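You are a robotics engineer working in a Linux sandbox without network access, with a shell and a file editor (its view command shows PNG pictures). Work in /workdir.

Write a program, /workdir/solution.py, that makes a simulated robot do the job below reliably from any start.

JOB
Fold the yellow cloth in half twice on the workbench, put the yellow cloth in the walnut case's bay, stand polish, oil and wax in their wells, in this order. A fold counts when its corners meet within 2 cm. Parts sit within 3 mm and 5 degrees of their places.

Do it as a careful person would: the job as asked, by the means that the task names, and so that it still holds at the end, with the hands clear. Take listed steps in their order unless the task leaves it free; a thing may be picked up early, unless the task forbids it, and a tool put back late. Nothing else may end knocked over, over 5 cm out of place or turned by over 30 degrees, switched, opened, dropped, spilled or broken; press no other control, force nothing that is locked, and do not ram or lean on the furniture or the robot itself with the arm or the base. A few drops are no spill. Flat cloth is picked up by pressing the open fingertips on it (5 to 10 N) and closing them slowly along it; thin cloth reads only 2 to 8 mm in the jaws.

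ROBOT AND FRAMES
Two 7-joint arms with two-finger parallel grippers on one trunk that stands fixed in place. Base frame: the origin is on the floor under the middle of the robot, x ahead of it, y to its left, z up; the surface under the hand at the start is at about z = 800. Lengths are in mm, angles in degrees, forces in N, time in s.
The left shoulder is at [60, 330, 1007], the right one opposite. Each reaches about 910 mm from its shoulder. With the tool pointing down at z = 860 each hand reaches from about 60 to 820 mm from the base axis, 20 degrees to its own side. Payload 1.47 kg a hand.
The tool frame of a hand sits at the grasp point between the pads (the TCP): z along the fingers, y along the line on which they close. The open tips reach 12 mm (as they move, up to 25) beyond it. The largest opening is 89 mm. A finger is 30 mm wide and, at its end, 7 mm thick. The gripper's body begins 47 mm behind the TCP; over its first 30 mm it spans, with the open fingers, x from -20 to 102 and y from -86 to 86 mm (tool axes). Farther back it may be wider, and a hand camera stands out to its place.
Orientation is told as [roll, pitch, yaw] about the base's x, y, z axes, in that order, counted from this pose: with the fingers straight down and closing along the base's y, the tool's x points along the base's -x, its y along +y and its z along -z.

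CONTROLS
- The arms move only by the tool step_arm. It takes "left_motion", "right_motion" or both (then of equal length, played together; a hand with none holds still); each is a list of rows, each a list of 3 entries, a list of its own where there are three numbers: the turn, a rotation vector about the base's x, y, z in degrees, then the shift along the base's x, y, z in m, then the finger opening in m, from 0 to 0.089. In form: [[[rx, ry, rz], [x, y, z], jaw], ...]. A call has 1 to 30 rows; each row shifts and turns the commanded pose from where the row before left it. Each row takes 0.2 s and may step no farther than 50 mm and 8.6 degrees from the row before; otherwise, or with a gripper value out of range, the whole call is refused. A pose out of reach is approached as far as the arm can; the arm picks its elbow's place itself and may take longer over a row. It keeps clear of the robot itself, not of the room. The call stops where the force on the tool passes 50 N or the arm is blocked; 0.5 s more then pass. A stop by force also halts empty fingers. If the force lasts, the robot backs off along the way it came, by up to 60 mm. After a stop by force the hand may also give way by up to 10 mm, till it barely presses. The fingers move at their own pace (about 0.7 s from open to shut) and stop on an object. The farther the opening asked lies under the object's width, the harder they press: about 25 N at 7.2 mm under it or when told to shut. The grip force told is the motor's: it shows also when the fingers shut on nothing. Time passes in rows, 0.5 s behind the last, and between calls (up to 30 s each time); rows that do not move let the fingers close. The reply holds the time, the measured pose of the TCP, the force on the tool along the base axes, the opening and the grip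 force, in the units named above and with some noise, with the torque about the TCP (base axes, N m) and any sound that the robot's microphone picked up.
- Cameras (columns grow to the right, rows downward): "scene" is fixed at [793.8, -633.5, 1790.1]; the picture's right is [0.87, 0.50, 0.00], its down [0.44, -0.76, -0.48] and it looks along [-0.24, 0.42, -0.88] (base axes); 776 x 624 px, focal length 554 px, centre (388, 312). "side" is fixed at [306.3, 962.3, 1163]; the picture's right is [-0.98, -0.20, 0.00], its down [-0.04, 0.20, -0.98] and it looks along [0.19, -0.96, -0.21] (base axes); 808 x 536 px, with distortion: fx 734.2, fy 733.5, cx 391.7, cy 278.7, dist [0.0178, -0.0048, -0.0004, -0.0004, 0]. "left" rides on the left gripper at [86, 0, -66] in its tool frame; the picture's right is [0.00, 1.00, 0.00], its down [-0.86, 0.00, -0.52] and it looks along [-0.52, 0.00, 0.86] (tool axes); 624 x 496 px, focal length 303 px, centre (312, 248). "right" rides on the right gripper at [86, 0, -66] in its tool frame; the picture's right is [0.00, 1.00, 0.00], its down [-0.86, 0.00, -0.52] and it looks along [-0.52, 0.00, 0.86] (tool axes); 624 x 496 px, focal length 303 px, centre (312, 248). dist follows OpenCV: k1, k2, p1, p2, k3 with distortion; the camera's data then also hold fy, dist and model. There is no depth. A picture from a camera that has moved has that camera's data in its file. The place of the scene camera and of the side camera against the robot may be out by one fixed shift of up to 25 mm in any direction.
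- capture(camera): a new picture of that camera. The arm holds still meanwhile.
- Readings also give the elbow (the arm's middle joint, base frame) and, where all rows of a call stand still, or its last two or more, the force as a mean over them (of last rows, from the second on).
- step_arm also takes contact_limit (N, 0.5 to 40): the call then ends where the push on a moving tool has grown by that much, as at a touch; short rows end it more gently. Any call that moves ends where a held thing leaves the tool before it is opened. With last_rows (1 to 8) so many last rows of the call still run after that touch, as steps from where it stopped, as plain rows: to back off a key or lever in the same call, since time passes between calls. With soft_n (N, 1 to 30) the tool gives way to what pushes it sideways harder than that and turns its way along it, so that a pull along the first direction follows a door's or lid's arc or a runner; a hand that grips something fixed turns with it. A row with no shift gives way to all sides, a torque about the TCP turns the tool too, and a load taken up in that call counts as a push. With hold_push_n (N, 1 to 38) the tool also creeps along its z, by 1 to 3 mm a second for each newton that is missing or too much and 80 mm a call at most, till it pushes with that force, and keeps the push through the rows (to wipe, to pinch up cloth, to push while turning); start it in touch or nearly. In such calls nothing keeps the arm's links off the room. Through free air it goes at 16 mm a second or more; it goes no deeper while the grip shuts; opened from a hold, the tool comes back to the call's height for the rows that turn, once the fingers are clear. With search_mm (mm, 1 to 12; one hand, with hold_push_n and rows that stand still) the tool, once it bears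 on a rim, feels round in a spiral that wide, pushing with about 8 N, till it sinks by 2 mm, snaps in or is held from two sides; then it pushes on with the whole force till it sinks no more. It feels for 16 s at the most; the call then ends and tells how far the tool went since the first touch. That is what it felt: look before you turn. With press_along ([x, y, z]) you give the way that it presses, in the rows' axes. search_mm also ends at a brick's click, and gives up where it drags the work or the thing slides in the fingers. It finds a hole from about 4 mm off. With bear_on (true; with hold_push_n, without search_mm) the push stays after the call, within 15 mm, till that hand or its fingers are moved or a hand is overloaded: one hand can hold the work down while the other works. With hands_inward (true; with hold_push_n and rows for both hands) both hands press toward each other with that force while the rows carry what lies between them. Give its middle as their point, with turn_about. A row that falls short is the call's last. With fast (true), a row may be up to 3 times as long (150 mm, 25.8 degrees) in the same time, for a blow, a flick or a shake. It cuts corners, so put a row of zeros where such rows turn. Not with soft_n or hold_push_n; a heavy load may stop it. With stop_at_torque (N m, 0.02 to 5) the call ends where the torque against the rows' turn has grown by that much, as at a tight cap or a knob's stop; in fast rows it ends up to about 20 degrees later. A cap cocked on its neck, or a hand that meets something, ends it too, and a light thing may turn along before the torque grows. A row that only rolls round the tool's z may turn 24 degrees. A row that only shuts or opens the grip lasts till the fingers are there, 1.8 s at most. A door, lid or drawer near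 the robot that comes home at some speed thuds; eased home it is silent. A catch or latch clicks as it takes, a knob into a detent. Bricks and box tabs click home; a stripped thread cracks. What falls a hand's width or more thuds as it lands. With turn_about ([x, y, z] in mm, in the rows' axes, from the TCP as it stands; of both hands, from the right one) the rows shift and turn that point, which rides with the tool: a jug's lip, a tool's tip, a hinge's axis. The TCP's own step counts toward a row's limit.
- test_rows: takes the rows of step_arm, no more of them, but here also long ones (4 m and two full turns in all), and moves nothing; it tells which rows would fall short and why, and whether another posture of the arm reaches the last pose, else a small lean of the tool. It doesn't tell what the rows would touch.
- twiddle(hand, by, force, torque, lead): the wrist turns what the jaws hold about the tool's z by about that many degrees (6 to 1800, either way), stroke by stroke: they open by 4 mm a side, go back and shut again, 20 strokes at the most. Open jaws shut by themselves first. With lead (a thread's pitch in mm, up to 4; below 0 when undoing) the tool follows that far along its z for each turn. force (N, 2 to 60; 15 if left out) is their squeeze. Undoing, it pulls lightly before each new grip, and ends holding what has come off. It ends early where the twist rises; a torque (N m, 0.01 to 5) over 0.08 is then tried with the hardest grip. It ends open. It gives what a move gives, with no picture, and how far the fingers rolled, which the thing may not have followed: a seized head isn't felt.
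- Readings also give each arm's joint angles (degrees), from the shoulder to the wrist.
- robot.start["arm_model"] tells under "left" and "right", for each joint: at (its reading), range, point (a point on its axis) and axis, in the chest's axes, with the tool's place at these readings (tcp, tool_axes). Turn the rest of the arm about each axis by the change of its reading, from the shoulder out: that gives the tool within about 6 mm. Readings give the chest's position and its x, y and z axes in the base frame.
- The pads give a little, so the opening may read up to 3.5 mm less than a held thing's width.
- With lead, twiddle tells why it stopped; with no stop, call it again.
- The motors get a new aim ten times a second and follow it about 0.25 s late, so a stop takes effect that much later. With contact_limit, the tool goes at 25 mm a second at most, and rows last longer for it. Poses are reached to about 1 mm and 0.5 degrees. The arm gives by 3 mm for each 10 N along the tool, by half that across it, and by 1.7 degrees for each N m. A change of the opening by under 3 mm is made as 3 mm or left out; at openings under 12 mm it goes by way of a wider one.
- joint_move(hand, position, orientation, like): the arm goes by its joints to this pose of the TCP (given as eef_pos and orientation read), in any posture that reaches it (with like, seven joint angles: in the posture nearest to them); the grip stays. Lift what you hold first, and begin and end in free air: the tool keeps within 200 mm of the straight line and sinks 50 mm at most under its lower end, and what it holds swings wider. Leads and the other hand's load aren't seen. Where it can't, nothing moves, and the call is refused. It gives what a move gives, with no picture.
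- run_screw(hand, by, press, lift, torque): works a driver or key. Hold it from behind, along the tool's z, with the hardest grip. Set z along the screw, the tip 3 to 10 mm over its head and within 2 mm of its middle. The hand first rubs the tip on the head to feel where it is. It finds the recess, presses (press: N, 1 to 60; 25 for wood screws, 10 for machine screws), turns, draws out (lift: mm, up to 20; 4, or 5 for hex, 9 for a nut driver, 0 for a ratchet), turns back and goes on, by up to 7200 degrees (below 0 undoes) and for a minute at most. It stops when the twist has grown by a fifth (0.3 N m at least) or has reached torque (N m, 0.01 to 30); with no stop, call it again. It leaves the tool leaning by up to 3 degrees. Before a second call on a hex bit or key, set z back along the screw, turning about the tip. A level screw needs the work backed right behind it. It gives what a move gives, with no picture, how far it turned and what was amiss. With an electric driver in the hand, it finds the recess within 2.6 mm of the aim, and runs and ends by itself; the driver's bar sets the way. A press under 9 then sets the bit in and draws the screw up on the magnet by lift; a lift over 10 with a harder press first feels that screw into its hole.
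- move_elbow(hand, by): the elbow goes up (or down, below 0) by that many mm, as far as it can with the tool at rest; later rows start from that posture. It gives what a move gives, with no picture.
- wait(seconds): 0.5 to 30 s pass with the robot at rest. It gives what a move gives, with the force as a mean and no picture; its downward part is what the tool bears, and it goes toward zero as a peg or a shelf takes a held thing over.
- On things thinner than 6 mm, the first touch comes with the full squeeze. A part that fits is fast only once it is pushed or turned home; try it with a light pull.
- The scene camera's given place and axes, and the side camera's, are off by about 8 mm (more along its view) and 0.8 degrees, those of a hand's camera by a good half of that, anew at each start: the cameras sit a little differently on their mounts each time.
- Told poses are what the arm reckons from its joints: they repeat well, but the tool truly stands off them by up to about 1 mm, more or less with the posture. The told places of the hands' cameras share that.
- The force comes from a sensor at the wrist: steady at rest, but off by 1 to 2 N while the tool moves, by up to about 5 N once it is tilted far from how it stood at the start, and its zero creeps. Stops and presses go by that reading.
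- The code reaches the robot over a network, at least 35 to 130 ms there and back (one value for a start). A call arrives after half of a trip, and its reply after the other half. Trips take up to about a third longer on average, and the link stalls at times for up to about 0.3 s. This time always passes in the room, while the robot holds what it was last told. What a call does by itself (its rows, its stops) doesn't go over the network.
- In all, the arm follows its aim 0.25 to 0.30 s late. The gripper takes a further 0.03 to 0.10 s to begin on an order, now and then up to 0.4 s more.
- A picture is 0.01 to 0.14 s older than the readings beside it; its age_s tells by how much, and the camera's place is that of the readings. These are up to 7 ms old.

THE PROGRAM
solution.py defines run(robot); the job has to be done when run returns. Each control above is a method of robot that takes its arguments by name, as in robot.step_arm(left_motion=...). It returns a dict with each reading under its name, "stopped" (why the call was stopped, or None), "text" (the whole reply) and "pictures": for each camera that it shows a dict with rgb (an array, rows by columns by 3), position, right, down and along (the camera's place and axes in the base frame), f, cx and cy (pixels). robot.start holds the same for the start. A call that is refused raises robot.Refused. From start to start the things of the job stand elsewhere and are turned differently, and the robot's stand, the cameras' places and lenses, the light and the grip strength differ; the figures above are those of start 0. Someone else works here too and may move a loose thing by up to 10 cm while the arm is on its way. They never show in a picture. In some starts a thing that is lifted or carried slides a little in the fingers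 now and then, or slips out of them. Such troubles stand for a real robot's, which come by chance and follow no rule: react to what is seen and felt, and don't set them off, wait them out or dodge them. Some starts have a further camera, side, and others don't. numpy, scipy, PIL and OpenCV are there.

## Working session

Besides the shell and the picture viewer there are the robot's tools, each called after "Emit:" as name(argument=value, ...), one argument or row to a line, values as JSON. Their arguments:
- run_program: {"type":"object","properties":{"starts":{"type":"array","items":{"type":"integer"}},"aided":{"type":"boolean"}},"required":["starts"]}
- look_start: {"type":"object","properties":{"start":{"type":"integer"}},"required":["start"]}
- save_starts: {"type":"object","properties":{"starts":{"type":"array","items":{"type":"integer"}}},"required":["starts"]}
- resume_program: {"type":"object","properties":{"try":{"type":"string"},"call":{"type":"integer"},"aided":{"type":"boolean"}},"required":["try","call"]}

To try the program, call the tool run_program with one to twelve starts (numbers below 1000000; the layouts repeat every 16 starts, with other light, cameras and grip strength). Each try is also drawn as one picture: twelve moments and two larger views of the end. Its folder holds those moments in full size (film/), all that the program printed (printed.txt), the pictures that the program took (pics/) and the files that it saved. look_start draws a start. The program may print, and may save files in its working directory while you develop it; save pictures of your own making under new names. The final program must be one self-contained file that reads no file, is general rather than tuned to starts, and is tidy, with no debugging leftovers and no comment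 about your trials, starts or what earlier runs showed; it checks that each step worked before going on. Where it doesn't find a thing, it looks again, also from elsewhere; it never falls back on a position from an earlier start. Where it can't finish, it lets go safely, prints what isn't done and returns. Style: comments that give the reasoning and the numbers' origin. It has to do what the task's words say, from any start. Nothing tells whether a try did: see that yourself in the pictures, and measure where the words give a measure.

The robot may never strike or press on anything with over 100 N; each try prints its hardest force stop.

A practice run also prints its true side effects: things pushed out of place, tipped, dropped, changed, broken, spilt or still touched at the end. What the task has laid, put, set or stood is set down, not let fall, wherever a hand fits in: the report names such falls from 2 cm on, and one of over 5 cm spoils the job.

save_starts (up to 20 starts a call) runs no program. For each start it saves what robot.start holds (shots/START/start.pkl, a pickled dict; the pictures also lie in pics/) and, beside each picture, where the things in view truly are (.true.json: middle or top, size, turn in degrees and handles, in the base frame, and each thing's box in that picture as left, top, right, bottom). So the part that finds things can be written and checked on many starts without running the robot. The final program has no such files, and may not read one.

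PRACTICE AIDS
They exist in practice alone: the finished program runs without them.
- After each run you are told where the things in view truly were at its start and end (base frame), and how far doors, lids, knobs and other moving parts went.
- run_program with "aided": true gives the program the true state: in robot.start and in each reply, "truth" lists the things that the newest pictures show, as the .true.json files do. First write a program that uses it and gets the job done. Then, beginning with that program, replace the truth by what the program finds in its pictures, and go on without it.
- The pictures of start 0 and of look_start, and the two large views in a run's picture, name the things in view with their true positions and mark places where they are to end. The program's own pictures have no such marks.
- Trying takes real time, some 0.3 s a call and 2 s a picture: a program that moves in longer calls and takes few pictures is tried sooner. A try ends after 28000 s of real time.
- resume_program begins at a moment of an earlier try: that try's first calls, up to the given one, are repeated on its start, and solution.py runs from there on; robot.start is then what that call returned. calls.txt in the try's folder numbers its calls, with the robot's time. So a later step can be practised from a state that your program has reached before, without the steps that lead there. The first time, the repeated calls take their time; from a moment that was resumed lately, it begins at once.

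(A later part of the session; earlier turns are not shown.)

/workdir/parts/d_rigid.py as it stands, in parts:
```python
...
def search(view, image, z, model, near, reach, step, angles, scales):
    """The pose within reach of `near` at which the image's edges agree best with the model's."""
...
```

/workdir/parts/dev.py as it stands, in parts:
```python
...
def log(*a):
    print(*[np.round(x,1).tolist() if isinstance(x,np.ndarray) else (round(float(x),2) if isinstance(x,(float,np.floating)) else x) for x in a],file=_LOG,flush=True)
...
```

```bash
cd /workdir && cat x9c.py && cat x9.py | tail -40 && cat rs.py && cat q.sh && cat mk.sh && cat x3.py
```

```text
def note(robot,tag,cam='scene'):
    peek(robot,cam,tag); C=robot.corners(); log('NOTE',tag,'G%d'%np.linalg.norm(C[:,None]-C,axis=2).max(),(C-C.mean(0)*[1,1,0]-[0,0,800]).round().astype(int).tolist())
def m2(robot,shop,f):
    arms=f.arms
    f.place=vec(S[2]+100,20)
    sides=f.sides(400); tell('seen1',sides)
    O,C=((s.start+s.end)/2 for s in sides[::2]); u=unit(O-C); yaw=180+heading(u)
    plan={}; P={}
    for hand,lean,spot in (('left',V['lc'],C-u*V['out']),('right',-V['lo'],O-u*V['ri'])):
        axes=turn(at(-left_of(u)*lean,0))@euler(0,0,yaw)
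        p=P[hand]=at(spot,800)-23*axes[:,2]+15*axes[:,0]*np.sign(lean)
        plan[hand]=[dict(angles(axes,yaw),p=p+UP*60,jaw=V['jw']),dict(p=p-axes[:,2]*8,pace=25)]
    f.reach_down(plan)
    arms.move({h:[dict(rows=7)] for h in HANDS},hold_push_n=5)
    z0=arms.position('left')[2]
    arms.move({'left':[dict(z=z0+5,rows=2)]})
    arms.sent['left']=(arms.position('left'),arms.axes('left')); arms.aim['left'][:3]=arms.position('left')
    arms.move({'left':[dict(p=at(P['left'],z0+V['h']),rows=2),dict(p=at(P['left'][:2]+u*(V['out']+V['inset']),z0+V['h']),pace=4)]})
    arms.move({h:[dict(rows=5)] for h in HANDS},hold_push_n=V['push'])
    arms.move({h:[dict(jaw=V['jl'] if h=='left' else V.get('jr',0),rows=2)] for h in HANDS},hold_push_n=V['push'])
    arms.move({h:[dict(z=880,pace=15)] for h in HANDS}); note(robot,'up','left')
    bay=placed(BAY_MIDDLE,shop.case); y=bay[1]+bay[0]-(shop.front+215)+CLOTH/4+V.get('dy',0)
    f.swing(vec(shop.front-GAP,np.clip(y,-90,120)),985); note(robot,'hang')
    plan={}
    for h in HANDS:
        a=arms.aim[h]; ax=euler(*a[3:6]); tip=a[:2]+TIP*ax[:2,2]; pts=[dict(rows=2)]
        for s,H,th in ((0,60,0),(90,max(24,V['H']+5),V['th']*0.7),(V['run'],V['H'],V['th'])):
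            n=turn(vec(0,th,0))@ax
            pts.append(dict(angles(n,a[5]),p=at(tip+vec(s,0),BENCH+H)-TIP*n[:,2],pace=28))
        plan[h]=pts
    arms.travel(plan); note(robot,'drawn')
    f.let_go(HANDS)
    f.place=vec(shop.front+130,np.clip(y,-90,120)); s=f.packet(); note(robot,'packet','right'); return s
def stow(robot,shop,f,sides):
    arms=f.arms
    corner,lead=corners_of(sides)[0]
    f.scoop(corner,lead); note(robot,'scooped')
    case,start=shop.case,arms.aim['right'][:2].copy()
    goal,last=placed(BAY_MIDDLE+49,case),direction(case[2]+45); along=unit(goal-start); Z=V['Z']
    arms.travel({'right':[dict(z=846,roll=0,pitch=0),dict(p=at(start+along*30,868),pace=15),dict(p=at(start+along*120,Z),yaw=270+heading(along),pace=18)]}); note(robot,'d120')
    arms.travel({'right':[dict(p=at(goal-last*100,Z),pace=18)]}); note(robot,'g-100')
    arms.travel({'right':[dict(p=at(goal-last*40,(Z+868)/2),pace=18),dict(p=at(goal,862),yaw=270+heading(last),pace=10)]}); note(robot,'goal')
    f.unroll(last,CASE_FLOOR); f.place=placed(BAY_MIDDLE,case); f.packet(CASE_FLOOR+6); note(robot,'bay','right')
    plan={}; P={}
    for hand,lean,spot in (('left',V['lc'],C-u*V['out']),('right',-V['lo'],O-u*V['ri'])):
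        axes=turn(at(-left_of(u)*lean,0))@euler(0,0,yaw)
        p=P[hand]=at(spot,800)-23*axes[:,2]+15*axes[:,0]*np.sign(lean)
        plan[hand]=[dict(angles(axes,yaw),p=p+UP*60,jaw=V['jw']),dict(p=p-axes[:,2]*8,pace=25)]
    f.reach_down(plan)
    arms.move({h:[dict(rows=7)] for h in HANDS},hold_push_n=5)
    z0=arms.position('left')[2]
    arms.move({'left':[dict(z=z0+5,rows=2)]})
    arms.sent['left']=(arms.position('left'),arms.axes('left')); arms.aim['left'][:3]=arms.position('left')
    arms.move({'left':[dict(p=at(P['left'],z0+V['h']),rows=2),dict(p=at(P['left'][:2]+u*(V['out']+V['inset']),z0+V['h']),pace=4)]})
    arms.move({h:[dict(rows=5)] for h in HANDS},hold_push_n=V['push'])
    arms.move({h:[dict(jaw=V['jl'] if h=='left' else V.get('jr',0),rows=2)] for h in HANDS},hold_push_n=V['push'])
    arms.move({h:[dict(z=880,pace=15)] for h in HANDS}); note(robot,'up','left')
    bay=placed(BAY_MIDDLE,shop.case); y=bay[1]+bay[0]-(shop.front+215)+CLOTH/4+V.get('dy',0)
    f.swing(vec(shop.front-GAP,np.clip(y,-90,120)),985); note(robot,'hang')
    plan={}
    for h in HANDS:
        a=arms.aim[h]; ax=euler(*a[3:6]); tip=a[:2]+TIP*ax[:2,2]; pts=[dict(rows=2)]
        for s,H,th in ((0,60,0),(90,max(24,V['H']+5),V['th']*0.7),(V['run'],V['H'],V['th'])):
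            n=turn(vec(0,th,0))@ax
            pts.append(dict(angles(n,a[5]),p=at(tip+vec(s,0),BENCH+H)-TIP*n[:,2],pace=28))
        plan[h]=pts
    arms.travel(plan); note(robot,'drawn')
    f.let_go(HANDS)
    f.place=vec(shop.front+130,np.clip(y,-90,120)); s=f.packet(); note(robot,'packet','right'); return s
def stow(robot,shop,f,sides):
    arms=f.arms
    corner,lead=corners_of(sides)[0]
    f.scoop(corner,lead); note(robot,'scooped')
    case,start=shop.case,arms.aim['right'][:2].copy()
    goal,last=placed(BAY_MIDDLE+49,case),direction(case[2]+45); along=unit(goal-start); Z=V['Z']
    arms.travel({'right':[dict(z=846,roll=0,pitch=0),dict(p=at(start+along*30,868),pace=15),dict(p=at(start+along*120,Z),yaw=270+heading(along),pace=18)]}); note(robot,'d120')
    arms.travel({'right':[dict(p=at(goal-last*100,Z),pace=18)]}); note(robot,'g-100')
    arms.travel({'right':[dict(p=at(goal-last*40,(Z+868)/2),pace=18),dict(p=at(goal,862),yaw=270+heading(last),pace=10)]}); note(robot,'goal')
    f.unroll(last,CASE_FLOOR); f.place=placed(BAY_MIDDLE,case); f.packet(CASE_FLOOR+6); note(robot,'bay','right')
def run(robot):
    robot,shop,f=resume(robot,*S); log(V)
    m2(robot,shop,f)
    if V.get('Z'): stow(robot,shop,f,f.sides(320))
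import sys,re,glob,subprocess
# rs.py RUN START exp.py "V overrides"
L=open(glob.glob(f'runs/{sys.argv[1]}_start{sys.argv[2]}')[0]+'/log.txt').read()
m=re.search(r'survey \d (\[.*?\]) (\[.*?\]) ([\d.]+)',L)
extra=open('xcommon.py').read()+'\nS=(%s,%s,%s)\nV.update(until=9999,again=0,W=48,out=8,H=10,lean=4,push=14,trials=0,shut=0,short=0,at=8,press=6)\nV.update(%s)\n'%(*m.groups(),sys.argv[4] if len(sys.argv)>4 else '')
subprocess.run(['./mk.sh',sys.argv[3],extra])
for n in "$@"; do R=$(ls -d runs/${n}_*); head -1 $R/log.txt | sed "s/.*press.: 6,//; s/'//g"; grep -B1 -E "^NOTE|seen2" $R/log.txt | grep -E "^NOTE|seen2" | cut -c1-120;  grep -E "^#(8|9|11) " $R/log.txt | sed 's/l\[[^]]*\] \[[^]]*\]//; s/r\[[^]]*\] \[[^]]*\]//' ; done; date
#!/bin/bash
# mk.sh experiment.py ["extra code"]
( cat parts/a_core.py parts/dev.py parts/dev2.py parts/c_see.py parts/d_rigid.py parts/e_shop.py parts/f_cloth.py parts/g_*.py 2>/dev/null; echo "$2"; cat $1 ) > solution.py; python3 -m pyflakes solution.py 2>/dev/null | grep -v imported; python3 -c "import ast;ast.parse(open('solution.py').read())"
def run(robot):
    robot=SPY[0]=Spy(robot)
    variants(robot,until=[600],again=[480])
    shop=Shop(robot); shop.survey(); f=Folder(shop)
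    try:
        f.fold_and_stow()
        Stower(shop).stand_all(); log('DONE')
    except Exception as e:
        import traceback; log('unfinished',traceback.format_exc())
```

```bash
cd /workdir && cat parts/a_core.py
```

```text
import itertools
import re
from collections import namedtuple

import cv2
import numpy as np
from scipy.ndimage import gaussian_filter1d, minimum_filter1d
from scipy.optimize import least_squares
from scipy.spatial.transform import Rotation

HANDS = ("left", "right")
SHOULDER = {"left": np.array([60.0, 330.0, 1007.0]), "right": np.array([60.0, -330.0, 1007.0])}
DOWN = np.diag([-1.0, 1.0, -1.0])   # tool axes at roll = pitch = yaw = 0
UP = np.array([0.0, 0.0, 1.0])
CAMERA = np.array([86.0, 0.0, -66.0])
OPEN = 89.0
TIP = 25.0          # the nearly shut fingertips lie this far beyond the TCP
BENCH, CARDBOARD = 800.0, 804.0
REST = BENCH + TIP  # the TCP's height when the fingertips touch the bench
CLOTH = 289.0
GAP = 30.0          # the hanging cloth, some 30 mm thick, is lowered this far in front of the bench
# The case's own frame: first along its length toward the wells, then away from the robot.
CASE, BAY, BAY_MIDDLE = np.array([284.0, 200.0]), np.array([190.0, 184.0]), np.array([-40.0, 0.0])
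CASE_TOP, CASE_FLOOR = 832.0, 812.0
# Heights count from a part's foot: `shoulder` is where its colour shows from above, `grip` where the
# TCP takes it so that the fingertips end above the case and the gripper's body above the other parts.
Part = namedtuple("Part", "name width height cap shoulder grip well seat colour")
PARTS = (Part("polish", 35.0, 100.0, 19.3, 74.0, 62.0, 37.4, (99.3, 67.7), (-0.2, 0.37, 1.0)),
         Part("oil", 27.0, 85.0, 19.3, 60.0, 64.0, 29.4, (99.3, 9.7), (-1.0, -0.55, -0.35)),
         Part("wax", 48.0, 37.0, 47.3, 37.0, 45.0, 50.5, (99.3, -60.3), (-0.2, -0.14, -0.45)))


def vec(*values):
    return np.array(values, float)


def unit(v):
    return v / max(np.linalg.norm(v), 1e-9)


def at(xy, z):
    return vec(xy[0], xy[1], z)


def heading(v):
    return float(np.degrees(np.arctan2(v[1], v[0])))


def direction(degrees):
    return vec(np.cos(np.radians(degrees)), np.sin(np.radians(degrees)))


def left_of(v):
    return vec(-v[1], v[0])


def wrap(degrees, period=360.0):
    return (degrees + period / 2) % period - period / 2


def euler(roll, pitch, yaw):
    return Rotation.from_euler("xyz", [roll, pitch, yaw], degrees=True).as_matrix() @ DOWN


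def angles(axes, yaw):
    """Roll, pitch and yaw of the tool's axes, the yaw being counted near the given one."""
    roll, pitch, turned = Rotation.from_matrix(axes @ DOWN).as_euler("xyz", degrees=True)
    return dict(roll=roll, pitch=pitch, yaw=yaw + wrap(turned - yaw))


def turn(rotvec):
    return Rotation.from_rotvec(rotvec, degrees=True).as_matrix()


def turn_between(a, b):
    return Rotation.from_matrix(b @ a.T).as_rotvec(degrees=True)


def stretch(hand, p, axes):
    """Distance from the shoulder to the wrist. By the arm model the wrist lies 247 mm behind
    the TCP and 76 mm beside the tool's axis, and at most 649 mm from the shoulder."""
    back = p - 247 * axes[:, 2] - SHOULDER[hand]
    along = back @ axes[:, 2]
    return np.hypot(along, np.linalg.norm(back - along * axes[:, 2]) - 76)


def leaned(hand, p, axes):
    """The tool's axes, leaned just enough to keep the wrist in easy reach: no farther than 630 mm
    from the shoulder, and no nearer than 165, as the elbow is fully bent at about 150."""
    out = unit((p - SHOULDER[hand])[:2])
    wanted = np.clip(stretch(hand, p, axes), 165, 630)
    sense = np.sign(stretch(hand, p, axes) - wanted)
    hinge = vec(out[1], -out[0], 0) * sense
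    low, high = 0.0, 70.0
    for _ in range(10 if sense else 0):
        middle = (low + high) / 2
        if sense * (stretch(hand, p, turn(hinge * middle) @ axes) - wanted) > 0:
            low = middle
        else:
            high = middle
    return turn(hinge * high) @ axes


def azimuth(hand, p):
    return heading(np.asarray(p)[:2] - SHOULDER[hand][:2])


class Arms:
    """Moves the two hands through way points and keeps the newest readings.

    A hand's aim is the array x, y, z, roll, pitch, yaw, jaw. The yaw is not wrapped: the last
    joint's stop lies where the yaw equals the hand's azimuth from its shoulder, so yaws are kept
    between that and a full turn more, and a move never winds through the stop."""
    FIELDS = {"roll": 3, "pitch": 4, "yaw": 5, "jaw": 6}

    def __init__(self, robot):
        self.robot, self.now = robot, robot.start
        self.aim, self.sent, self.left_over = {}, {}, {}
        for hand in HANDS:
            p, (roll, pitch, yaw) = self.position(hand), self.now[hand + "_orientation"]
            joint = self.now[hand + "_joint angles"][6] * (1 if hand == "left" else -1)
            guess = azimuth(hand, p) + 180 + joint
            jaw = 0.0 if self.width(hand) < 12 else min(OPEN, self.width(hand))
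            self.aim[hand] = vec(*p, roll, pitch, guess + wrap(yaw - guess), jaw)
            self.sent[hand] = (p, self.axes(hand))

    def position(self, hand):
        return vec(*self.now[hand + "_eef_pos"])

    def axes(self, hand):
        return euler(*self.now[hand + "_orientation"])

    def force(self, hand):
        return vec(*self.now[hand + "_force"])

    def width(self, hand):
        return self.now[hand + "_gripper_width"]

    def way(self, hand, points):
        aims = [self.aim[hand].copy()]
        for point in points:
            aim = aims[-1].copy()
            if "p" in point:
                aim[:3] = point["p"]
            if "z" in point:
                aim[2] = point["z"]
            for name, index in self.FIELDS.items():
                aim[index] = point.get(name, aim[index])
            aims.append(aim)
        return aims

    @staticmethod
    def pose(hand, aim):
        return aim[:3].copy(), leaned(hand, aim[:3], euler(*aim[3:6]))

    def leg(self, hand, start, a, b, count):
        """Poses and openings of `count` even rows from aim a to aim b; the hand is at `start`."""
        first = self.pose(hand, a)
        shift, twist = start[0] - first[0], turn_between(first[1], start[1])
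        steps = []
        for t in np.arange(1, count + 1) / count:
            aim = a + (b - a) * t
            p, axes = self.pose(hand, aim)
            steps.append((p + shift * (1 - t), turn(twist * (1 - t)) @ axes, aim))
        return steps

    @staticmethod
    def rows(start, steps):
        rows, (p, axes) = [], start
        for q, new, aim in steps:
            rows.append([turn_between(axes, new).tolist(), ((q - p) / 1000).tolist(),
                         float(np.clip(aim[6], 0, OPEN)) / 1000])
            p, axes = q, new
        return rows

    def move(self, plan, pace=48.0, spin=8.4, **options):
        """plan: {hand: [way point, ...]}, the hands' way points being reached together. A way
        point names what changes (p, z, roll, pitch, yaw, jaw) and may set its own pace (mm a row)
        or least number of rows. Returns why the move stopped, or None. `left_over` then holds the
        way points that were not reached."""
        legs = max(len(points) for points in plan.values())
        plan = {hand: list(points) + [{}] * (legs - len(points)) for hand, points in plan.items()}
        aims = {hand: self.way(hand, points) for hand, points in plan.items()}
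        steps, ends = {hand: [] for hand in plan}, []
        for k in range(legs):
            count = max(points[k].get("rows", 1) for points in plan.values())
            longest = min(points[k].get("pace", pace) for points in plan.values())
            starts = {hand: steps[hand][-1][:2] if k else self.sent[hand] for hand in plan}
            while True:
                new = {hand: self.leg(hand, starts[hand], aims[hand][k], aims[hand][k + 1], count)
                       for hand in plan}
                excess = max(max(np.linalg.norm(row[0]) / spin, 1000 * np.linalg.norm(row[1]) / longest)
                             for hand in plan for row in self.rows(starts[hand], new[hand]))
                if excess <= 1.0001:
                    break
                count = max(count + 1, int(count * excess))
            for hand in plan:
                steps[hand] += new[hand]
            ends.append(count + (ends[-1] if ends else 0))
        rows = {hand: self.rows(self.sent[hand], steps[hand]) for hand in plan}
        stopped, done = None, ends[-1]
        for first in range(0, ends[-1], 30):
            self.now = self.robot.step_arm(
                **{hand + "_motion": rows[hand][first:first + 30] for hand in plan}, **options)
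            stopped = self.now["stopped"]
            if stopped:
                row = re.search(r"row (\d+)", stopped)
                done = min(first + int(row.group(1)), ends[-1]) if row else first + 1
                break
        reached = int(np.searchsorted(ends, done))
        self.left_over = {hand: [dict(point, p=aim[:3], **{name: aim[i] for name, i in self.FIELDS.items()})
                                 for point, aim in zip(plan[hand][reached:], aims[hand][reached + 1:])]
                          for hand in plan}
        for hand in plan:
            *self.sent[hand], self.aim[hand] = steps[hand][done - 1]
            # After a stop, or short of a pose, the robot counts on from where the tool is. Under
            # load the tool stands off its order by up to 0.3 mm for each newton.
            slack = 2.0 + 0.5 * np.linalg.norm(self.force(hand))
            astray = np.linalg.norm(self.position(hand) - self.sent[hand][0]) > slack
            askew = np.linalg.norm(turn_between(self.axes(hand), self.sent[hand][1])) > slack * 0.6
            if "hold_push_n" in options and not stopped:
                self.aim[hand][2] = self.sent[hand][0][2] = self.position(hand)[2] - 0.6 * options["hold_push_n"]
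            elif stopped or astray or askew:
                self.sent[hand] = (self.position(hand), self.axes(hand))
                self.aim[hand][:3] = self.position(hand)
        return stopped

    def raise_elbows(self):
        """An elbow creeps out sideways as its hand circles near the shoulder, and would sink onto
        things on the bench. Upright it stands about 290 mm above the shoulder."""
        for hand in HANDS:
            elbow = vec(*self.now[hand + "_elbow"]) - SHOULDER[hand]
            if elbow[2] < 215 and abs(elbow[:2] @ direction(azimuth(hand, self.position(hand)) + 90)) > 140:
                log('ELBOW', hand, elbow)  #D
                self.now = self.robot.move_elbow(hand=hand, by=float(min(290 - elbow[2], 150)))
                log('ELBOW now', vec(*self.now[hand + "_elbow"]) - SHOULDER[hand])  #D

    def travel(self, plan, laden=False):
        """A move through free air that goes on where a hand falls short or, unless it is to
        arrive `laden`, loses its load. Tells whether the hands arrived."""
        self.raise_elbows()
        goals = {hand: self.pose(hand, self.way(hand, points)[-1]) for hand, points in plan.items()}
        for _ in range(4):
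            stopped = self.move(plan)
            if stopped and (laden or "left the tool" not in stopped):
                return False
            if not stopped and all(np.linalg.norm(self.position(hand) - p) < 3.5
                                   and np.linalg.norm(turn_between(self.axes(hand), axes)) < 2.5
                                   for hand, (p, axes) in goals.items()):
                return True
            plan = self.left_over
        return False

    def yaw_for(self, hand, p, yaw, period=180.0, prefer=None):
        """Of the yaws that equal `yaw` up to `period`, the one nearest to `prefer` (the present
        one if not given) among those at least 20 degrees off the last joint's stop."""
        middle = azimuth(hand, p) + 180
        prefer = self.aim[hand][5] if prefer is None else prefer
        options = middle + wrap(yaw - middle, period) + period * np.arange(-360 // period, 360 // period + 1)
        return float(min(options, key=lambda y: (max(abs(y - middle), 160), abs(y - prefer))))


class View:
    """A picture with its camera; maps between pixels and points of the base frame."""

    def __init__(self, picture, correction=None):
        self.picture, self.rgb = picture, np.ascontiguousarray(picture["rgb"])
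        self.origin = np.array(picture["position"], float)
        self.axes = np.array([picture[k] for k in ("right", "down", "along")], float).T
        self.matrix = np.array([[picture["f"], 0, picture["cx"]],
                                [0, picture.get("fy", picture["f"]), picture["cy"]], [0, 0, 1]], float)
        self.dist = np.array(picture.get("dist", np.zeros(5)), float)
        if correction is not None:
            self.origin = self.origin + self.axes @ correction[:3]
            self.axes = self.axes @ turn(correction[3:6])

    def pixels(self, points):
        local = (np.asarray(points, float) - self.origin) @ self.axes
        depth = np.maximum(local[..., 2], 1e-3)
        x, y = local[..., 0] / depth, local[..., 1] / depth
        k1, k2, p1, p2, k3 = self.dist
        r2 = np.minimum(x * x + y * y, 4.0)
        gain = 1 + r2 * (k1 + r2 * (k2 + r2 * k3))
        x, y = (x * gain + 2 * p1 * x * y + p2 * (r2 + 2 * x * x),
                y * gain + p1 * (r2 + 2 * y * y) + 2 * p2 * x * y)
        return np.stack([x, y], -1) * np.diag(self.matrix)[:2] + self.matrix[:2, 2]

    def rays(self, pixels):
        flat = cv2.undistortPoints(np.asarray(pixels, float).reshape(-1, 1, 2), self.matrix, self.dist)
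        return np.c_[flat[:, 0], np.ones(len(flat))] @ self.axes.T

    def hidden(self):
        """The pixels that a hand's own open fingers and body cover: what is dark and joined to
        the picture's lower rim, and the lowest rows."""
        rows = len(self.rgb)
        dark = (cv2.GaussianBlur(self.rgb, (0, 0), 1.5).max(2) < 0.42 * np.percentile(self.rgb.max(2), 80))
        dark[:rows // 2] = False
        dark[int(0.88 * rows):] = True
        _, labels = cv2.connectedComponents(dark.astype(np.uint8))
        return cv2.dilate((labels == labels[-1, 0]).astype(np.uint8), np.ones((5, 5))) > 0

    def clear(self):
        """1 where the picture shows the room, away from its rim and the hand; else 0."""
        return cv2.erode((~self.hidden()).astype(np.float32), np.ones((7, 7)), borderValue=0)

    def on_plane(self, pixels, z):
        rays = self.rays(pixels)
        return self.origin[:2] + rays[:, :2] * ((z - self.origin[2]) / rays[:, 2])[:, None]


class Grid:
    """A map of a level rectangle, seen from above with x up and y to the left."""

    def __init__(self, centre, half, step=1.0):
        half = np.broadcast_to(half, 2)
        self.top, self.step = np.asarray(centre, float)[:2] + half, step
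        self.shape = tuple((2 * half / step).astype(int) + 1)

    def places(self, cells):
        """Base x, y of (column, row) cells."""
        return self.top - np.asarray(cells, float)[..., ::-1] * self.step

    def cells(self, places):
        return ((self.top - np.asarray(places, float)[..., :2]) / self.step)[..., ::-1]

    def all_places(self):
        return self.places(np.stack(np.meshgrid(np.arange(self.shape[1]), np.arange(self.shape[0])), -1))

    def draw(self, view, z, image=None):
        """The view's picture, or an image of its size, as it falls on the plane at height z."""
        places = self.all_places()
        pixels = view.pixels(np.dstack([places, np.full(self.shape, z)])).astype(np.float32)
        return cv2.remap(view.rgb if image is None else image, pixels[..., 0], pixels[..., 1], cv2.INTER_LINEAR)
```

```bash
cd /workdir && cat parts/dev.py parts/dev2.py parts/c_see.py parts/e_shop.py xcommon.py
```

```text
import time as _time
_LOG=open('log.txt','w')
def log(*a):
    print(*[np.round(x,1).tolist() if isinstance(x,np.ndarray) else (round(float(x),2) if isinstance(x,(float,np.floating)) else x) for x in a],file=_LOG,flush=True)
class Spy:
    def __init__(s,r):
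        s.r=r; s.start=r.start; s.Refused=r.Refused; s.T={}; s.n=0; s.note(r.start)
    def note(s,r):
        for x in r.get('truth',[]) or []: s.T[x['name']]=x
    def corners(s): return np.array(s.T['yellow cloth']['own_corners'])
    def __getattr__(s,name):
        f=getattr(s.r,name)
        def call(**kw):
            t=_time.time(); l=f(**kw); s.n+=1; s.note(l)
            if name=='capture':
                c=[x for x in l.get('truth',[]) or [] if x['name']=='yellow cloth']
                log('#%d cap'%s.n,kw['camera'],*([np.array(c[0]['own_corners']).astype(int).tolist(),c[0]['lies_open'],c[0]['top_z']] if c else []))
            elif 'time' in l:
                hs=[h for h in HANDS if h+'_motion' in kw or kw.get('hand')==h] or HANDS
                extra=[x[:150] for x in l['text'].split('\n') if not x.startswith(('stops so far',' stops so far','left','right','time','chest','stopped'))]
                log('#%d t=%.1f(%.0fs)'%(s.n,l['time'],_time.time()-t),*['%s%s %s F%s w%.1f g%.0f|'%(h[0],l[h+'_eef_pos'],[int(round(v)) for v in l[h+'_orientation']],l[h+'_force'],l[h+'_gripper_width'],l[h+'_grasp_force']) for h in hs],(l['stopped'] or '')[:90],*extra)
            return l
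        return call
_SHOTS=[0]; SPY=[None]
def shot(view,found,z=803):
    G=Grid(rectangle(found)[0],215); im=G.draw(view,z)[:,:,::-1].copy()
    try:
        C=SPY[0].corners()
        for i,q in enumerate(C): cv2.putText(im,str(i),tuple(G.cells(q).astype(int)+[3,-3]),0,0.6,(255,0,0),2); cv2.circle(im,tuple(G.cells(q).astype(int)),2,(255,0,0),-1)
        log('  dist',*['%d%d:%d'%(i,j,np.linalg.norm(C[i]-C[j])) for i in range(4) for j in range(i) if np.linalg.norm(C[i]-C[j])<110])
    except KeyError: pass
    cv2.putText(im,'#%d'%SPY[0].n,(5,425),0,0.7,(255,255,255),2)
    cv2.imwrite('L%02d.png'%_SHOTS[0],im); _SHOTS[0]+=1
def variants(robot,**options):
    import zlib
    rng=np.random.default_rng(zlib.crc32(robot.start['pictures']['scene']['rgb'].tobytes()))
    _RNG[0]=rng; V.update({k:v[rng.integers(len(v))] for k,v in options.items()}); log("V",V)
V={}

def redraw(**options):
    V.update({k:v[_RNG[0].integers(len(v))] for k,v in options.items()})
_RNG=[None]
def tell(tag,sides):
    if sides:
        k=max(range(4),key=lambda k:sides[k].outward[0]); sides=sides[k:]+sides[:k]
        log(tag,[int(span(s)) for s in sides],[int(s.wobble) for s in sides],[int(s.blunt[0]) for s in sides],int(heading(sides[0].outward)))


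def mask_of(condition, close=0, clean=0):
    mask = condition.astype(np.uint8)
    for size, operation in ((close, cv2.MORPH_CLOSE), (clean, cv2.MORPH_OPEN)):
        if size:
            mask = cv2.morphologyEx(mask, operation, cv2.getStructuringElement(cv2.MORPH_ELLIPSE, (size, size)))
    return mask


def outlines(grid, mask):
    """The outlines of a mask's patches in the base frame, largest first."""
    found = cv2.findContours(mask, cv2.RETR_EXTERNAL, cv2.CHAIN_APPROX_NONE)[0]
    return [grid.places(c[:, 0]) for c in sorted(found, key=cv2.contourArea, reverse=True)]


def area(outline):
    return cv2.contourArea(outline.astype(np.float32))


def rectangle(outline):
    """Middle, direction of the long side, length and width of the tightest rectangle."""
    middle, (length, width), angle = cv2.minAreaRect(outline.astype(np.float32))
    if length < width:
        length, width, angle = width, length, angle + 90
    return vec(*middle), direction(angle), length, width


def log_colours(view):
    return np.log(cv2.GaussianBlur(view.rgb.astype(np.float32), (0, 0), 0.8) + 4)


def woody(view):
    """Pixels of bare bench or cardboard: bright, and far redder than blue, unlike the floor."""
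    red, _, blue = np.moveaxis(log_colours(view), 2, 0)
    return (red - blue > 0.38) & (red > np.percentile(red, 75) - 0.75)


def front_edge(view):
    """The x of the bench's front edge in a view from above that looks back at the robot."""
    grid = Grid((330, view.origin[1]), (260, 110), 2.0)
    wood = grid.draw(view, BENCH, woody(view).astype(np.float32)).mean(1)
    return float(grid.top[0] - grid.step * np.argmax(np.cumsum(wood - 0.4)))


def yellowness(view):
    """By this index the cloth lies about 0.7 above wood and 0.5 above cardboard, whatever the
    brightness; taking off the wood's value removes the camera's colour cast. Green things score
    high too, but are far less red than wood, while the cloth is just as red."""
    red, green, blue = np.moveaxis(log_colours(view), 2, 0)
    yellow, wood = 3 * green - 2 * red - blue, woody(view)
    if not wood.any():
        return np.zeros_like(yellow)
    plausible = (green > np.log(30)) & (red - green > np.median((red - green)[wood]) - 0.17)
    return np.where(plausible, yellow - np.percentile(yellow[wood], 30), 0).astype(np.float32)


def cloth_outline(view, centre, z, front):
    """The outline of the yellow cloth near `centre`, as far as it lies behind the bench's front
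    edge, and whether all of it is in view."""
    grid = Grid(centre, 420)
    yellow = (grid.draw(view, z, yellowness(view)) > 0.39) & (grid.all_places()[..., 0] > front)
    found = outlines(grid, mask_of(yellow, close=7, clean=3))
    if not found or area(found[0]) < 5000:
        return None, False
    cells = grid.cells(found[0]).round().astype(int)
    seen = grid.draw(view, z, view.clear())[cells[:, 1], cells[:, 0]]
    return found[0], bool(seen.all() and 0 < cells.min() and cells.max() < grid.shape[0] - 1)


def evenly(outline):
    """The outline anticlockwise, smoothed, with a point at each millimetre."""
    if cv2.contourArea(outline.astype(np.float32), oriented=True) < 0:
        outline = outline[::-1]
    smooth = gaussian_filter1d(outline, 1.5, axis=0, mode="wrap")
    closed = np.vstack([smooth, smooth[:1]])
    run = np.r_[0, np.cumsum(np.linalg.norm(np.diff(closed, axis=0), axis=1))]
    return np.stack([np.interp(np.arange(int(run[-1])), run, closed[:, k]) for k in (0, 1)], 1)


def line_through(points):
    """A point and the direction (from first to last) of the best line, and its worst miss."""
    dx, dy, x, y = cv2.fitLine(points.astype(np.float32), cv2.DIST_L1, 0, 0.01, 0.01).ravel()
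    along = vec(dx, dy) * (1 if (points[-1] - points[0]) @ vec(dx, dy) > 0 else -1)
    return vec(x, y), along, float(np.abs((points - vec(x, y)) @ left_of(along)).max())


def crossing(a, b):
    turned = a[1] @ left_of(b[1])
    return a[0] + a[1] * ((b[0] - a[0]) @ left_of(b[1])) / (turned if abs(turned) > 1e-3 else 1e-3)


Tip = namedtuple("Tip", "index place inward angle square")


def tips(rim):
    """Where an even outline juts out. `square` (0 to 1) tells how much a tip looks like one of
    the cloth's own corners: a sharp right angle between two straight hems."""
    count = len(rim)
    before, after = np.roll(rim, 24, 0) - rim, np.roll(rim, -24, 0) - rim
    opening = np.degrees(np.arctan2(after[:, 0] * before[:, 1] - after[:, 1] * before[:, 0],
                                    np.sum(after * before, 1))) % 360
    found = []
    for i in np.flatnonzero((opening == minimum_filter1d(opening, 45, mode="wrap")) & (opening < 145)):
        arms = [line_through(rim[(i + sign * np.arange(6, 42)) % count]) for sign in (1, -1)]
        angle = np.degrees(np.arccos(np.clip(arms[0][1] @ arms[1][1], -1, 1)))
        blunt = np.linalg.norm(crossing(*arms) - rim[i])
        square = np.exp(-((angle - 90) / 16) ** 2 - (max(arms[0][2], arms[1][2]) / 4.5) ** 2
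                        - (max(blunt - 2.5, 0) / 5) ** 2)
        found.append(Tip(i, rim[i], unit(unit(before[i]) + unit(after[i])), angle, square))
    return found


def bulge(rim, a, b):
    """How far the outline strays from the chord on its way from tip a to tip b."""
    stretch_of_rim = rim[(a.index + np.arange((b.index - a.index) % len(rim) + 1)) % len(rim)]
    return float(np.abs((stretch_of_rim - a.place) @ left_of(unit(b.place - a.place))).max())


Side = namedtuple("Side", "start end outward wobble blunt")


def four_sides(rim):
    """The sides of a roughly rectangular outline, anticlockwise. `wobble` is the outline's worst
    miss of a side's middle part; `blunt` is how far it stays off the corners at both ends."""
    middle, along, length, width = rectangle(rim)
    lines = []
    for k in range(4):
        outward = direction(heading(along) + 90 * k)
        depth, span = ((length, width), (width, length))[k % 2]
        ahead, aside = (rim - middle) @ outward, (rim - middle) @ left_of(outward)
        chosen = np.flatnonzero((ahead > depth / 4) & (np.abs(aside) < 0.36 * span))
        if len(chosen) < 10:
            return None
        lines.append(line_through(rim[chosen[np.argsort(aside[chosen])]]))
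    corners = [crossing(lines[k - 1], lines[k]) for k in range(4)]
    blunt = [np.linalg.norm(rim - corner, axis=1).min() for corner in corners]
    return [Side(corners[k], corners[(k + 1) % 4], -left_of(lines[k][1]), lines[k][2],
                 (blunt[k], blunt[(k + 1) % 4])) for k in range(4)]


class Unfinished(Exception):
    """A step could not be done; the message tells which."""


def eye(hand, target, distance, yaw=180.0):
    """The way point from which a hand's camera looks at `target` from as nearly straight above
    as the arm reaches. The part of its picture that the fingers leave free is centred 17 degrees
    off the tool's axis."""
    out = unit((target - SHOULDER[hand])[:2])
    for tilt in range(0, 61, 3):
        axes = turn(vec(out[1], -out[0], 0) * tilt) @ euler(0, 17, yaw)
        p = target - axes @ (CAMERA + distance * vec(-np.sin(np.radians(17)), 0, np.cos(np.radians(17))))
        if stretch(hand, p, axes) < 625:
            break
    return dict(angles(axes, yaw), p=p, jaw=OPEN)


class Shop:
    """The arms, the hand cameras, and what they have found out about the bench and the case."""

    def __init__(self, robot):
        self.robot, self.arms = robot, Arms(robot)
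        self.mounts = {hand: np.zeros(6) for hand in HANDS}
        self.case = self.front = None

    def view(self, hand):
        return View(self.robot.capture(camera=hand)["pictures"][hand], self.mounts[hand])

    def aside(self, hand, y):
        """A way point that keeps a hand out of the other one's way while that works at y."""
        y = max(y + 330, 200) if hand == "left" else np.clip(y - 450, -450, -200)
        return dict(p=vec(330, y, 1080), roll=0, pitch=0, yaw=self.arms.yaw_for(hand, (330, y), 0, 1))

    def look(self, hand, target, distance, yaw=180.0):
        other = HANDS[hand == "left"]
        plan = {hand: [eye(hand, target, distance, yaw)], other: [self.aside(other, target[1])]}
        self.arms.travel(plan)
        return self.view(hand)

    def overview(self):
        """A view of the whole case and the parts beside it. It also brings the case's place up to
        date: the case is loose, and may creep or be moved."""
        for distance in (350, 440, 440):
            view = self.look("right", at(placed((70, 0), self.case), CASE_TOP), distance)
            # A filled case shows fewer edges, and a wide search may slip by one wall's thickness.
            fit = max(refit_case(view, self.case), fit_case(view, self.case, 120, self.case[2] + np.arange(-24, 25, 2)),
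                      key=lambda fit: fit.share)
            log('  case', fit.share, fit.pose)  #D
            moved = np.linalg.norm(fit.pose[:2] - self.case[:2])
            if fit.share > 0.55:
                self.case = vec(*fit.pose[:3], 1)
                if moved < 30:
                    break
        return view

    def survey(self):
        """Finds the case, calibrates the right camera on it, and finds the bench's front edge."""
        # The right hand first comes in toward the trunk, clear of the machines on the bench.
        x, y, z = self.arms.position("right")
        self.arms.travel({"right": [dict(p=vec(min(x, 330), y, max(z, 1080)))]})
        # Until it is calibrated, the camera may see the case up to 4 % too large or too small.
        scales = (0.96, 1.0, 1.04)
        for y in (-220, -380, 0, 200):
            view = self.look("right", vec(560, y, CASE_TOP), 430)
            fit = fit_case(view, (600, y), 230, np.arange(-120, -59, 3), scales)
            if fit.share > 0.5:
                break
        else:
            raise Unfinished("the walnut case was not found")
        # Other yaws tell the mount's offsets from the case's place, other heights its tilt, and
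        # other standpoints its roll.
        views, fits, pose = [view], [fit], fit.pose
        for spot, distance, yaw in (((-30, -50), 300, 90), ((-30, 50), 300, 270), ((60, 0), 260, 180)):
            view = self.look("right", at(placed(spot, pose), CASE_TOP), distance, yaw)
            fit = fit_case(view, pose, 110, pose[2] + np.arange(-6, 7, 2), scales)
            if fit.share > 0.7 and np.linalg.norm(fit.pose[:2] - pose[:2]) < 20:
                views.append(view)
                fits.append(fit)
        self.mounts["right"], self.case = calibrate(views, fits)
        self.front = front_edge(View(views[0].picture, self.mounts["right"]))
        log('survey', len(views), self.mounts['right'], self.case, self.front, [round(f.share, 2) for f in fits])  #D
def resume(robot,mount,case,front):
    robot=SPY[0]=Spy(robot); _RNG[0]=np.random.default_rng()
    shop=Shop(robot); shop.mounts['right']=vec(*mount); shop.case=vec(*case); shop.front=front
    return robot,shop,Folder(shop)
S137=([0.8, 1.3, 1.0, 0.2, -0.1, -0.3],[657.9, -361.6, -91.7, 1.0],302.0)
def peek(robot,cam,tag):
    r=robot.capture(camera=cam); cv2.imwrite('P%02d_%s.png'%(robot.n,tag),r['pictures'][cam]['rgb'][:,:,::-1])
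```

```bash
cd /workdir && nproc && cat parts/d_rigid.py | head -30 && python3 - <<'E'
import glob,re,json,numpy as np
seen={}
for d in sorted(glob.glob('runs/0[45]*_start*')):
    try: L=open(d+'/log.txt').read()
    except: continue
    m=re.search(r'survey \d (\[.*?\]) (\[.*?\]) ([\d.]+)',L)
    if not m: continue
    s=int(d.split('start')[1]); c=json.loads(m.group(2)); fr=float(m.group(3))
    a=np.radians(c[2]); b=np.array(c[:2])-40*np.array([np.cos(a),np.sin(a)])
    p=b+[57,70]
    seen.setdefault(s%16,[]).append((s,int(fr),b.round().astype(int).tolist(),round(c[2]),int(np.linalg.norm(p-[60,330]))))
for k in sorted(seen): print(k,seen[k][-3:])
E
```

```text
2


def circle(diameter, middle=(0.0, 0.0)):
    """An edge model: rows of x, y and the normal that points from dark to bright."""
    normals = direction(np.linspace(0, 360, int(1.5 * diameter), endpoint=False)).T
    return np.c_[middle + normals * diameter / 2, normals]


def box(size, middle=(0.0, 0.0)):
    sides = []
    for normal in (vec(1, 0), vec(0, 1), vec(-1, 0), vec(0, -1)):
        half = abs(left_of(normal) @ size) / 2 - 10       # short of the rounded corners
        points = middle + normal * size / 2 + np.outer(np.arange(-half, half, 3.0), left_of(normal))
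        sides.append(np.c_[points, np.tile(normal, (len(points), 1))])
    return np.vstack(sides)


def placed(model, pose):
    """An edge model, or a bare point, at the pose x, y, angle, scale."""
    spin = np.array([direction(pose[2]), direction(pose[2] + 90)])
    if np.ndim(model) == 1:
        return pose[3] * np.asarray(model) @ spin + pose[:2]
    return np.c_[pose[3] * model[:, :2] @ spin + pose[:2], model[:, 2:] @ spin]


def levelled(image):
    return (image / np.percentile(np.abs(image), 75)).astype(np.float32)


def search(view, image, z, model, near, reach, step, angles, scales):
0 [(176, 200, [560, -275], -92, 772), (192, 206, [562, -277], -93, 774)]
1 [(177, 202, [563, -226], -93, 741), (193, 204, [563, -223], -93, 739)]
2 [(178, 254, [622, -185], -91, 761), (194, 254, [620, -185], -91, 761)]
3 [(179, 198, [577, -184], -90, 725), (195, 200, [580, -185], -90, 728)]
4 [(180, 252, [616, -35], -88, 680)]
5 [(181, 254, [622, -310], -91, 841)]
6 [(182, 252, [614, -183], -90, 754)]
7 [(183, 254, [618, -264], -90, 808)]
8 [(184, 200, [564, -244], -92, 753)]
9 [(185, 304, [659, -323], -92, 877)]
10 [(186, 200, [572, -240], -90, 757)]
11 [(187, 252, [627, -178], -92, 762)]
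12 [(172, 200, [569, -317], -90, 807), (188, 200, [570, -317], -91, 808)]
13 [(173, 250, [615, -166], -93, 745), (189, 252, [616, -166], -94, 746)]
14 [(174, 258, [604, -194], -94, 753), (190, 252, [603, -193], -93, 751)]
15 [(175, 202, [559, -212], -92, 729), (191, 202, [560, -213], -92, 730)]
```

```bash
cd /workdir && ./q.sh 051 052 053 054 055 2>&1 | cut -c1-170; cat crop.py; cat x7.py | head -60
```

```text
 lc: 25, lo: 15, ri: 8, jw: 32, h: 2, inset: 3}
seen2 [141, 147, 152, 148] [4, 2, 1, 1] [10, 4, 3, 6] -2
#8 t=174.3(9s)  F[-0.6, 1.1, 8.7] w32.0 g0|  F[-0.7, -0.8, 10.3] w32.4 g1| 
#9 t=176.3(14s)  F[-1.3, 1.5, 10.7] w2.0 g27|  F[1.1, 1.9, 10.3] w2.3 g28| 
#11 cap left [[311, -104, 802], [313, -104, 801], [312, 115, 801], [311, 108, 801]] 0.38 875.0
 lc: 25, lo: 15, ri: 8, jw: 32, h: 2, inset: 1.5, th: 45, run: 205, Z: 868}
NOTE hang G29 [[-19, -2, 28], [3, 0, 22], [6, 4, 22], [9, -2, 37]]
NOTE drawn G51 [[4, 23, 1], [-19, 9, 1], [-13, -22, 1], [29, -10, 1]]
seen2 [141, 169, 147, 148] [3, 3, 1, 1] [13, 1, 16, 2] 0
NOTE packet G51 [[2, 23, 1], [-20, 8, 1], [-12, -22, 1], [30, -9, 1]]
NOTE scooped G49 [[6, 21, 1], [-18, 8, 1], [-14, -19, 1], [28, -10, 1]]
NOTE d120 G47 [[5, 20, 1], [-18, 6, 1], [-15, -18, 1], [27, -8, 1]]
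NOTE g-100 G45 [[11, 12, 4], [-18, -2, 1], [-19, -8, 1], [26, -2, 1]]
NOTE goal G31 [[14, 8, 14], [-13, -6, 14], [-13, -10, 13], [11, 8, 12]]
seen2 [145, 165, 147, 155] [7, 2, 4, 2] [18, 3, 18, 6] -4
NOTE bay G33 [[15, 8, 14], [-13, -8, 13], [-13, -10, 12], [11, 8, 12]]
#8 t=177.7(20s)  F[1.5, 1.3, 8.1] w2.0 g28|  F[-0.4, 0.5, 8.4] w2.0 g28| 
#9 t=179.1(11s)  F[0.4, 0.1, 0.0] w2.0 g28|  F[0.3, 0.2, 0.8] w2.0 g28| 
#11 cap scene [[210, 100, 828], [232, 102, 822], [235, 106, 822], [238, 100, 837]] 0.1 974.0
 lc: 25, lo: 15, ri: 8, jw: 32, h: 2, inset: 3, th: 0, run: 225, jl: 5}
NOTE up G235 [[-1, -117, 2], [-1, -114, 1], [1, 118, 1], [0, 112, 1]]
NOTE hang G22 [[-8, 8, 1], [0, 5, 1], [4, -10, 1], [4, -4, 2]]
NOTE drawn G18 [[0, 10, 3], [-2, 7, 1], [0, -8, 2], [2, -8, 1]]
seen2 [145, 143, 160, 143] [10, 1, 1, 4] [15, 4, 3, 13] 16
NOTE packet G18 [[-1, 9, 2], [-2, 7, 1], [0, -9, 2], [3, -8, 1]]
#8 t=176.9(14s)  F[-0.7, 1.5, 8.3] w5.6 g2|  F[1.2, 0.6, 7.4] w2.3 g28| 
#9 t=178.3(8s)  F[-0.2, -0.3, 0.0] w4.8 g0|  F[0.5, 0.0, 0.2] w2.3 g28| 
#11 t=182.4(32s)  F[-0.2, -0.2, 0.0] w4.8 g0|  F[-0.3, 0.2, -1.2] w2.3 g28| 
 lc: 25, lo: 15, ri: 8, jw: 32, h: 2, inset: 3, th: 0, run: 225, jl: 3}
NOTE up G264 [[-7, -111, 2], [8, -132, 1], [4, 132, 1], [-5, 112, 1]]
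NOTE hang G163 [[-15, 60, 23], [-31, -95, -28], [56, -22, 1], [-11, 58, 25]]
NOTE drawn G233 [[18, 94, 1], [1, -138, 20], [-41, -37, 1], [21, 81, 1]]
seen2 [152, 230, 221, 156] [32, 50, 40, 46] [0, 13, 72, 5] -9
NOTE packet G239 [[19, 97, 1], [0, -141, 18], [-42, -37, 1], [22, 82, 1]]
#8 t=176.8(11s)  F[-0.7, 0.0, 7.9] w2.3 g2|  F[-0.5, 0.5, 8.8] w2.0 g28| 
#9 t=178.2(8s)  F[-0.3, 0.1, 0.4] w2.3 g1|  F[0.7, 0.1, 0.3] w2.0 g28| 
#11 t=182.3(21s)  F[-0.3, 0.1, -0.1] w2.3 g1|  F[-0.4, 0.3, -1.5] w2.0 g28| 
 lc: 25, lo: 15, ri: 8, jw: 32, h: 0.8, inset: 3, th: 0, run: 225, jl: 3.5}
NOTE up G234 [[-2, -110, 2], [3, -116, 1], [1, 118, 1], [-1, 110, 1]]
NOTE hang G35 [[-4, 18, 8], [-6, -12, -9], [-2, -14, -9], [12, 8, 7]]
NOTE drawn G28 [[4, 15, 3], [-4, 2, 3], [-2, -4, 2], [2, -13, 1]]
seen2 [140, 154, 162, 140] [8, 0, 2, 9] [15, 9, 10, 13] 12
NOTE packet G29 [[3, 16, 2], [-4, 3, 3], [-2, -5, 2], [4, -13, 1]]
#8 t=176.8(11s)  F[-2.3, 1.8, 10.1] w3.2 g1|  F[-0.1, 0.3, 8.2] w2.3 g28| 
#9 t=178.2(8s)  F[-0.4, 0.0, 0.3] w2.9 g0|  F[0.7, -0.2, 0.6] w2.3 g28| 
#11 t=182.3(30s)  F[-0.3, -0.3, -0.1] w2.9 g0|  F[0.0, 0.2, -1.0] w2.0 g28| 
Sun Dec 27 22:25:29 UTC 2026
import sys,glob,cv2,mont
d=glob.glob('runs/%s_*'%sys.argv[1])[0]; ims=[];lab=[]
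for f in sorted(glob.glob(d+'/P*.png')):
    im=cv2.imread(f)
    if im.shape[1]==776: x,y=int(sys.argv[2]),int(sys.argv[3]); im=cv2.resize(im[y:y+200,x:x+250],None,fx=1.6,fy=1.6,interpolation=cv2.INTER_CUBIC)
    else: im=im[30:350,112:512]
    ims.append(im); lab.append(f.split('/')[-1][:-4])
mont.mont(ims,4,'v/a.png',1.0,lab)
def run(robot):
    robot,shop,f=resume(robot,*S); arms=f.arms
    f.place=vec(S[2]+100,20); log(V)
    sides=four_sides(f.outline(400,805)); tell('seen1',sides)
    near,far=(max(sides,key=lambda s:k*s.outward[0]) for k in (-1,1))
    C,O=(near.start+near.end)/2,(far.start+far.end)/2; u=unit(O-C); yaw=180+heading(u)
    B=robot.corners(); plan={}
    for hand,lean,spot in (('left',V['lc'],C+u*V['inset']+left_of(u)*V.get('side',0)),('right',-V['lo'],O-u*5)):
        axes=turn(at(-left_of(u)*lean,0))@euler(0,0,yaw)
        corner=23*axes[:,2]+15*axes[:,0]*np.sign(-lean)*np.sign(axes[:2,0]@u)
        p=at(spot,802)-corner
        plan[hand]=[dict(angles(axes,yaw),p=p+UP*60,jaw=V['jw']),dict(p=p-axes[:,2]*8,pace=25)]
    log('TRY',f.reach_down(plan))
    arms.move({h:[dict(rows=7)] for h in HANDS},hold_push_n=V['push'])
    arms.move({h:[dict(jaw=0,rows=2)] for h in HANDS},hold_push_n=V['push'])
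    arms.move({h:[dict(z=880,pace=15)] for h in HANDS}); peek(robot,'left','up')
    A=robot.corners(); moved=np.abs(A[:,1]-B[:,1]); log('moved',moved)
    if V.get('only'):
        arms.move({h:[dict(z=990,pace=40)] for h in HANDS}); peek(robot,'scene','hang'); return
    f.swing(vec(shop.front-GAP,0),985); peek(robot,'scene','hang')
    f.draw_on(HANDS,130,GAP+195,12); f.let_go(HANDS); f.place=vec(shop.front+130,0); f.folded(2)
```

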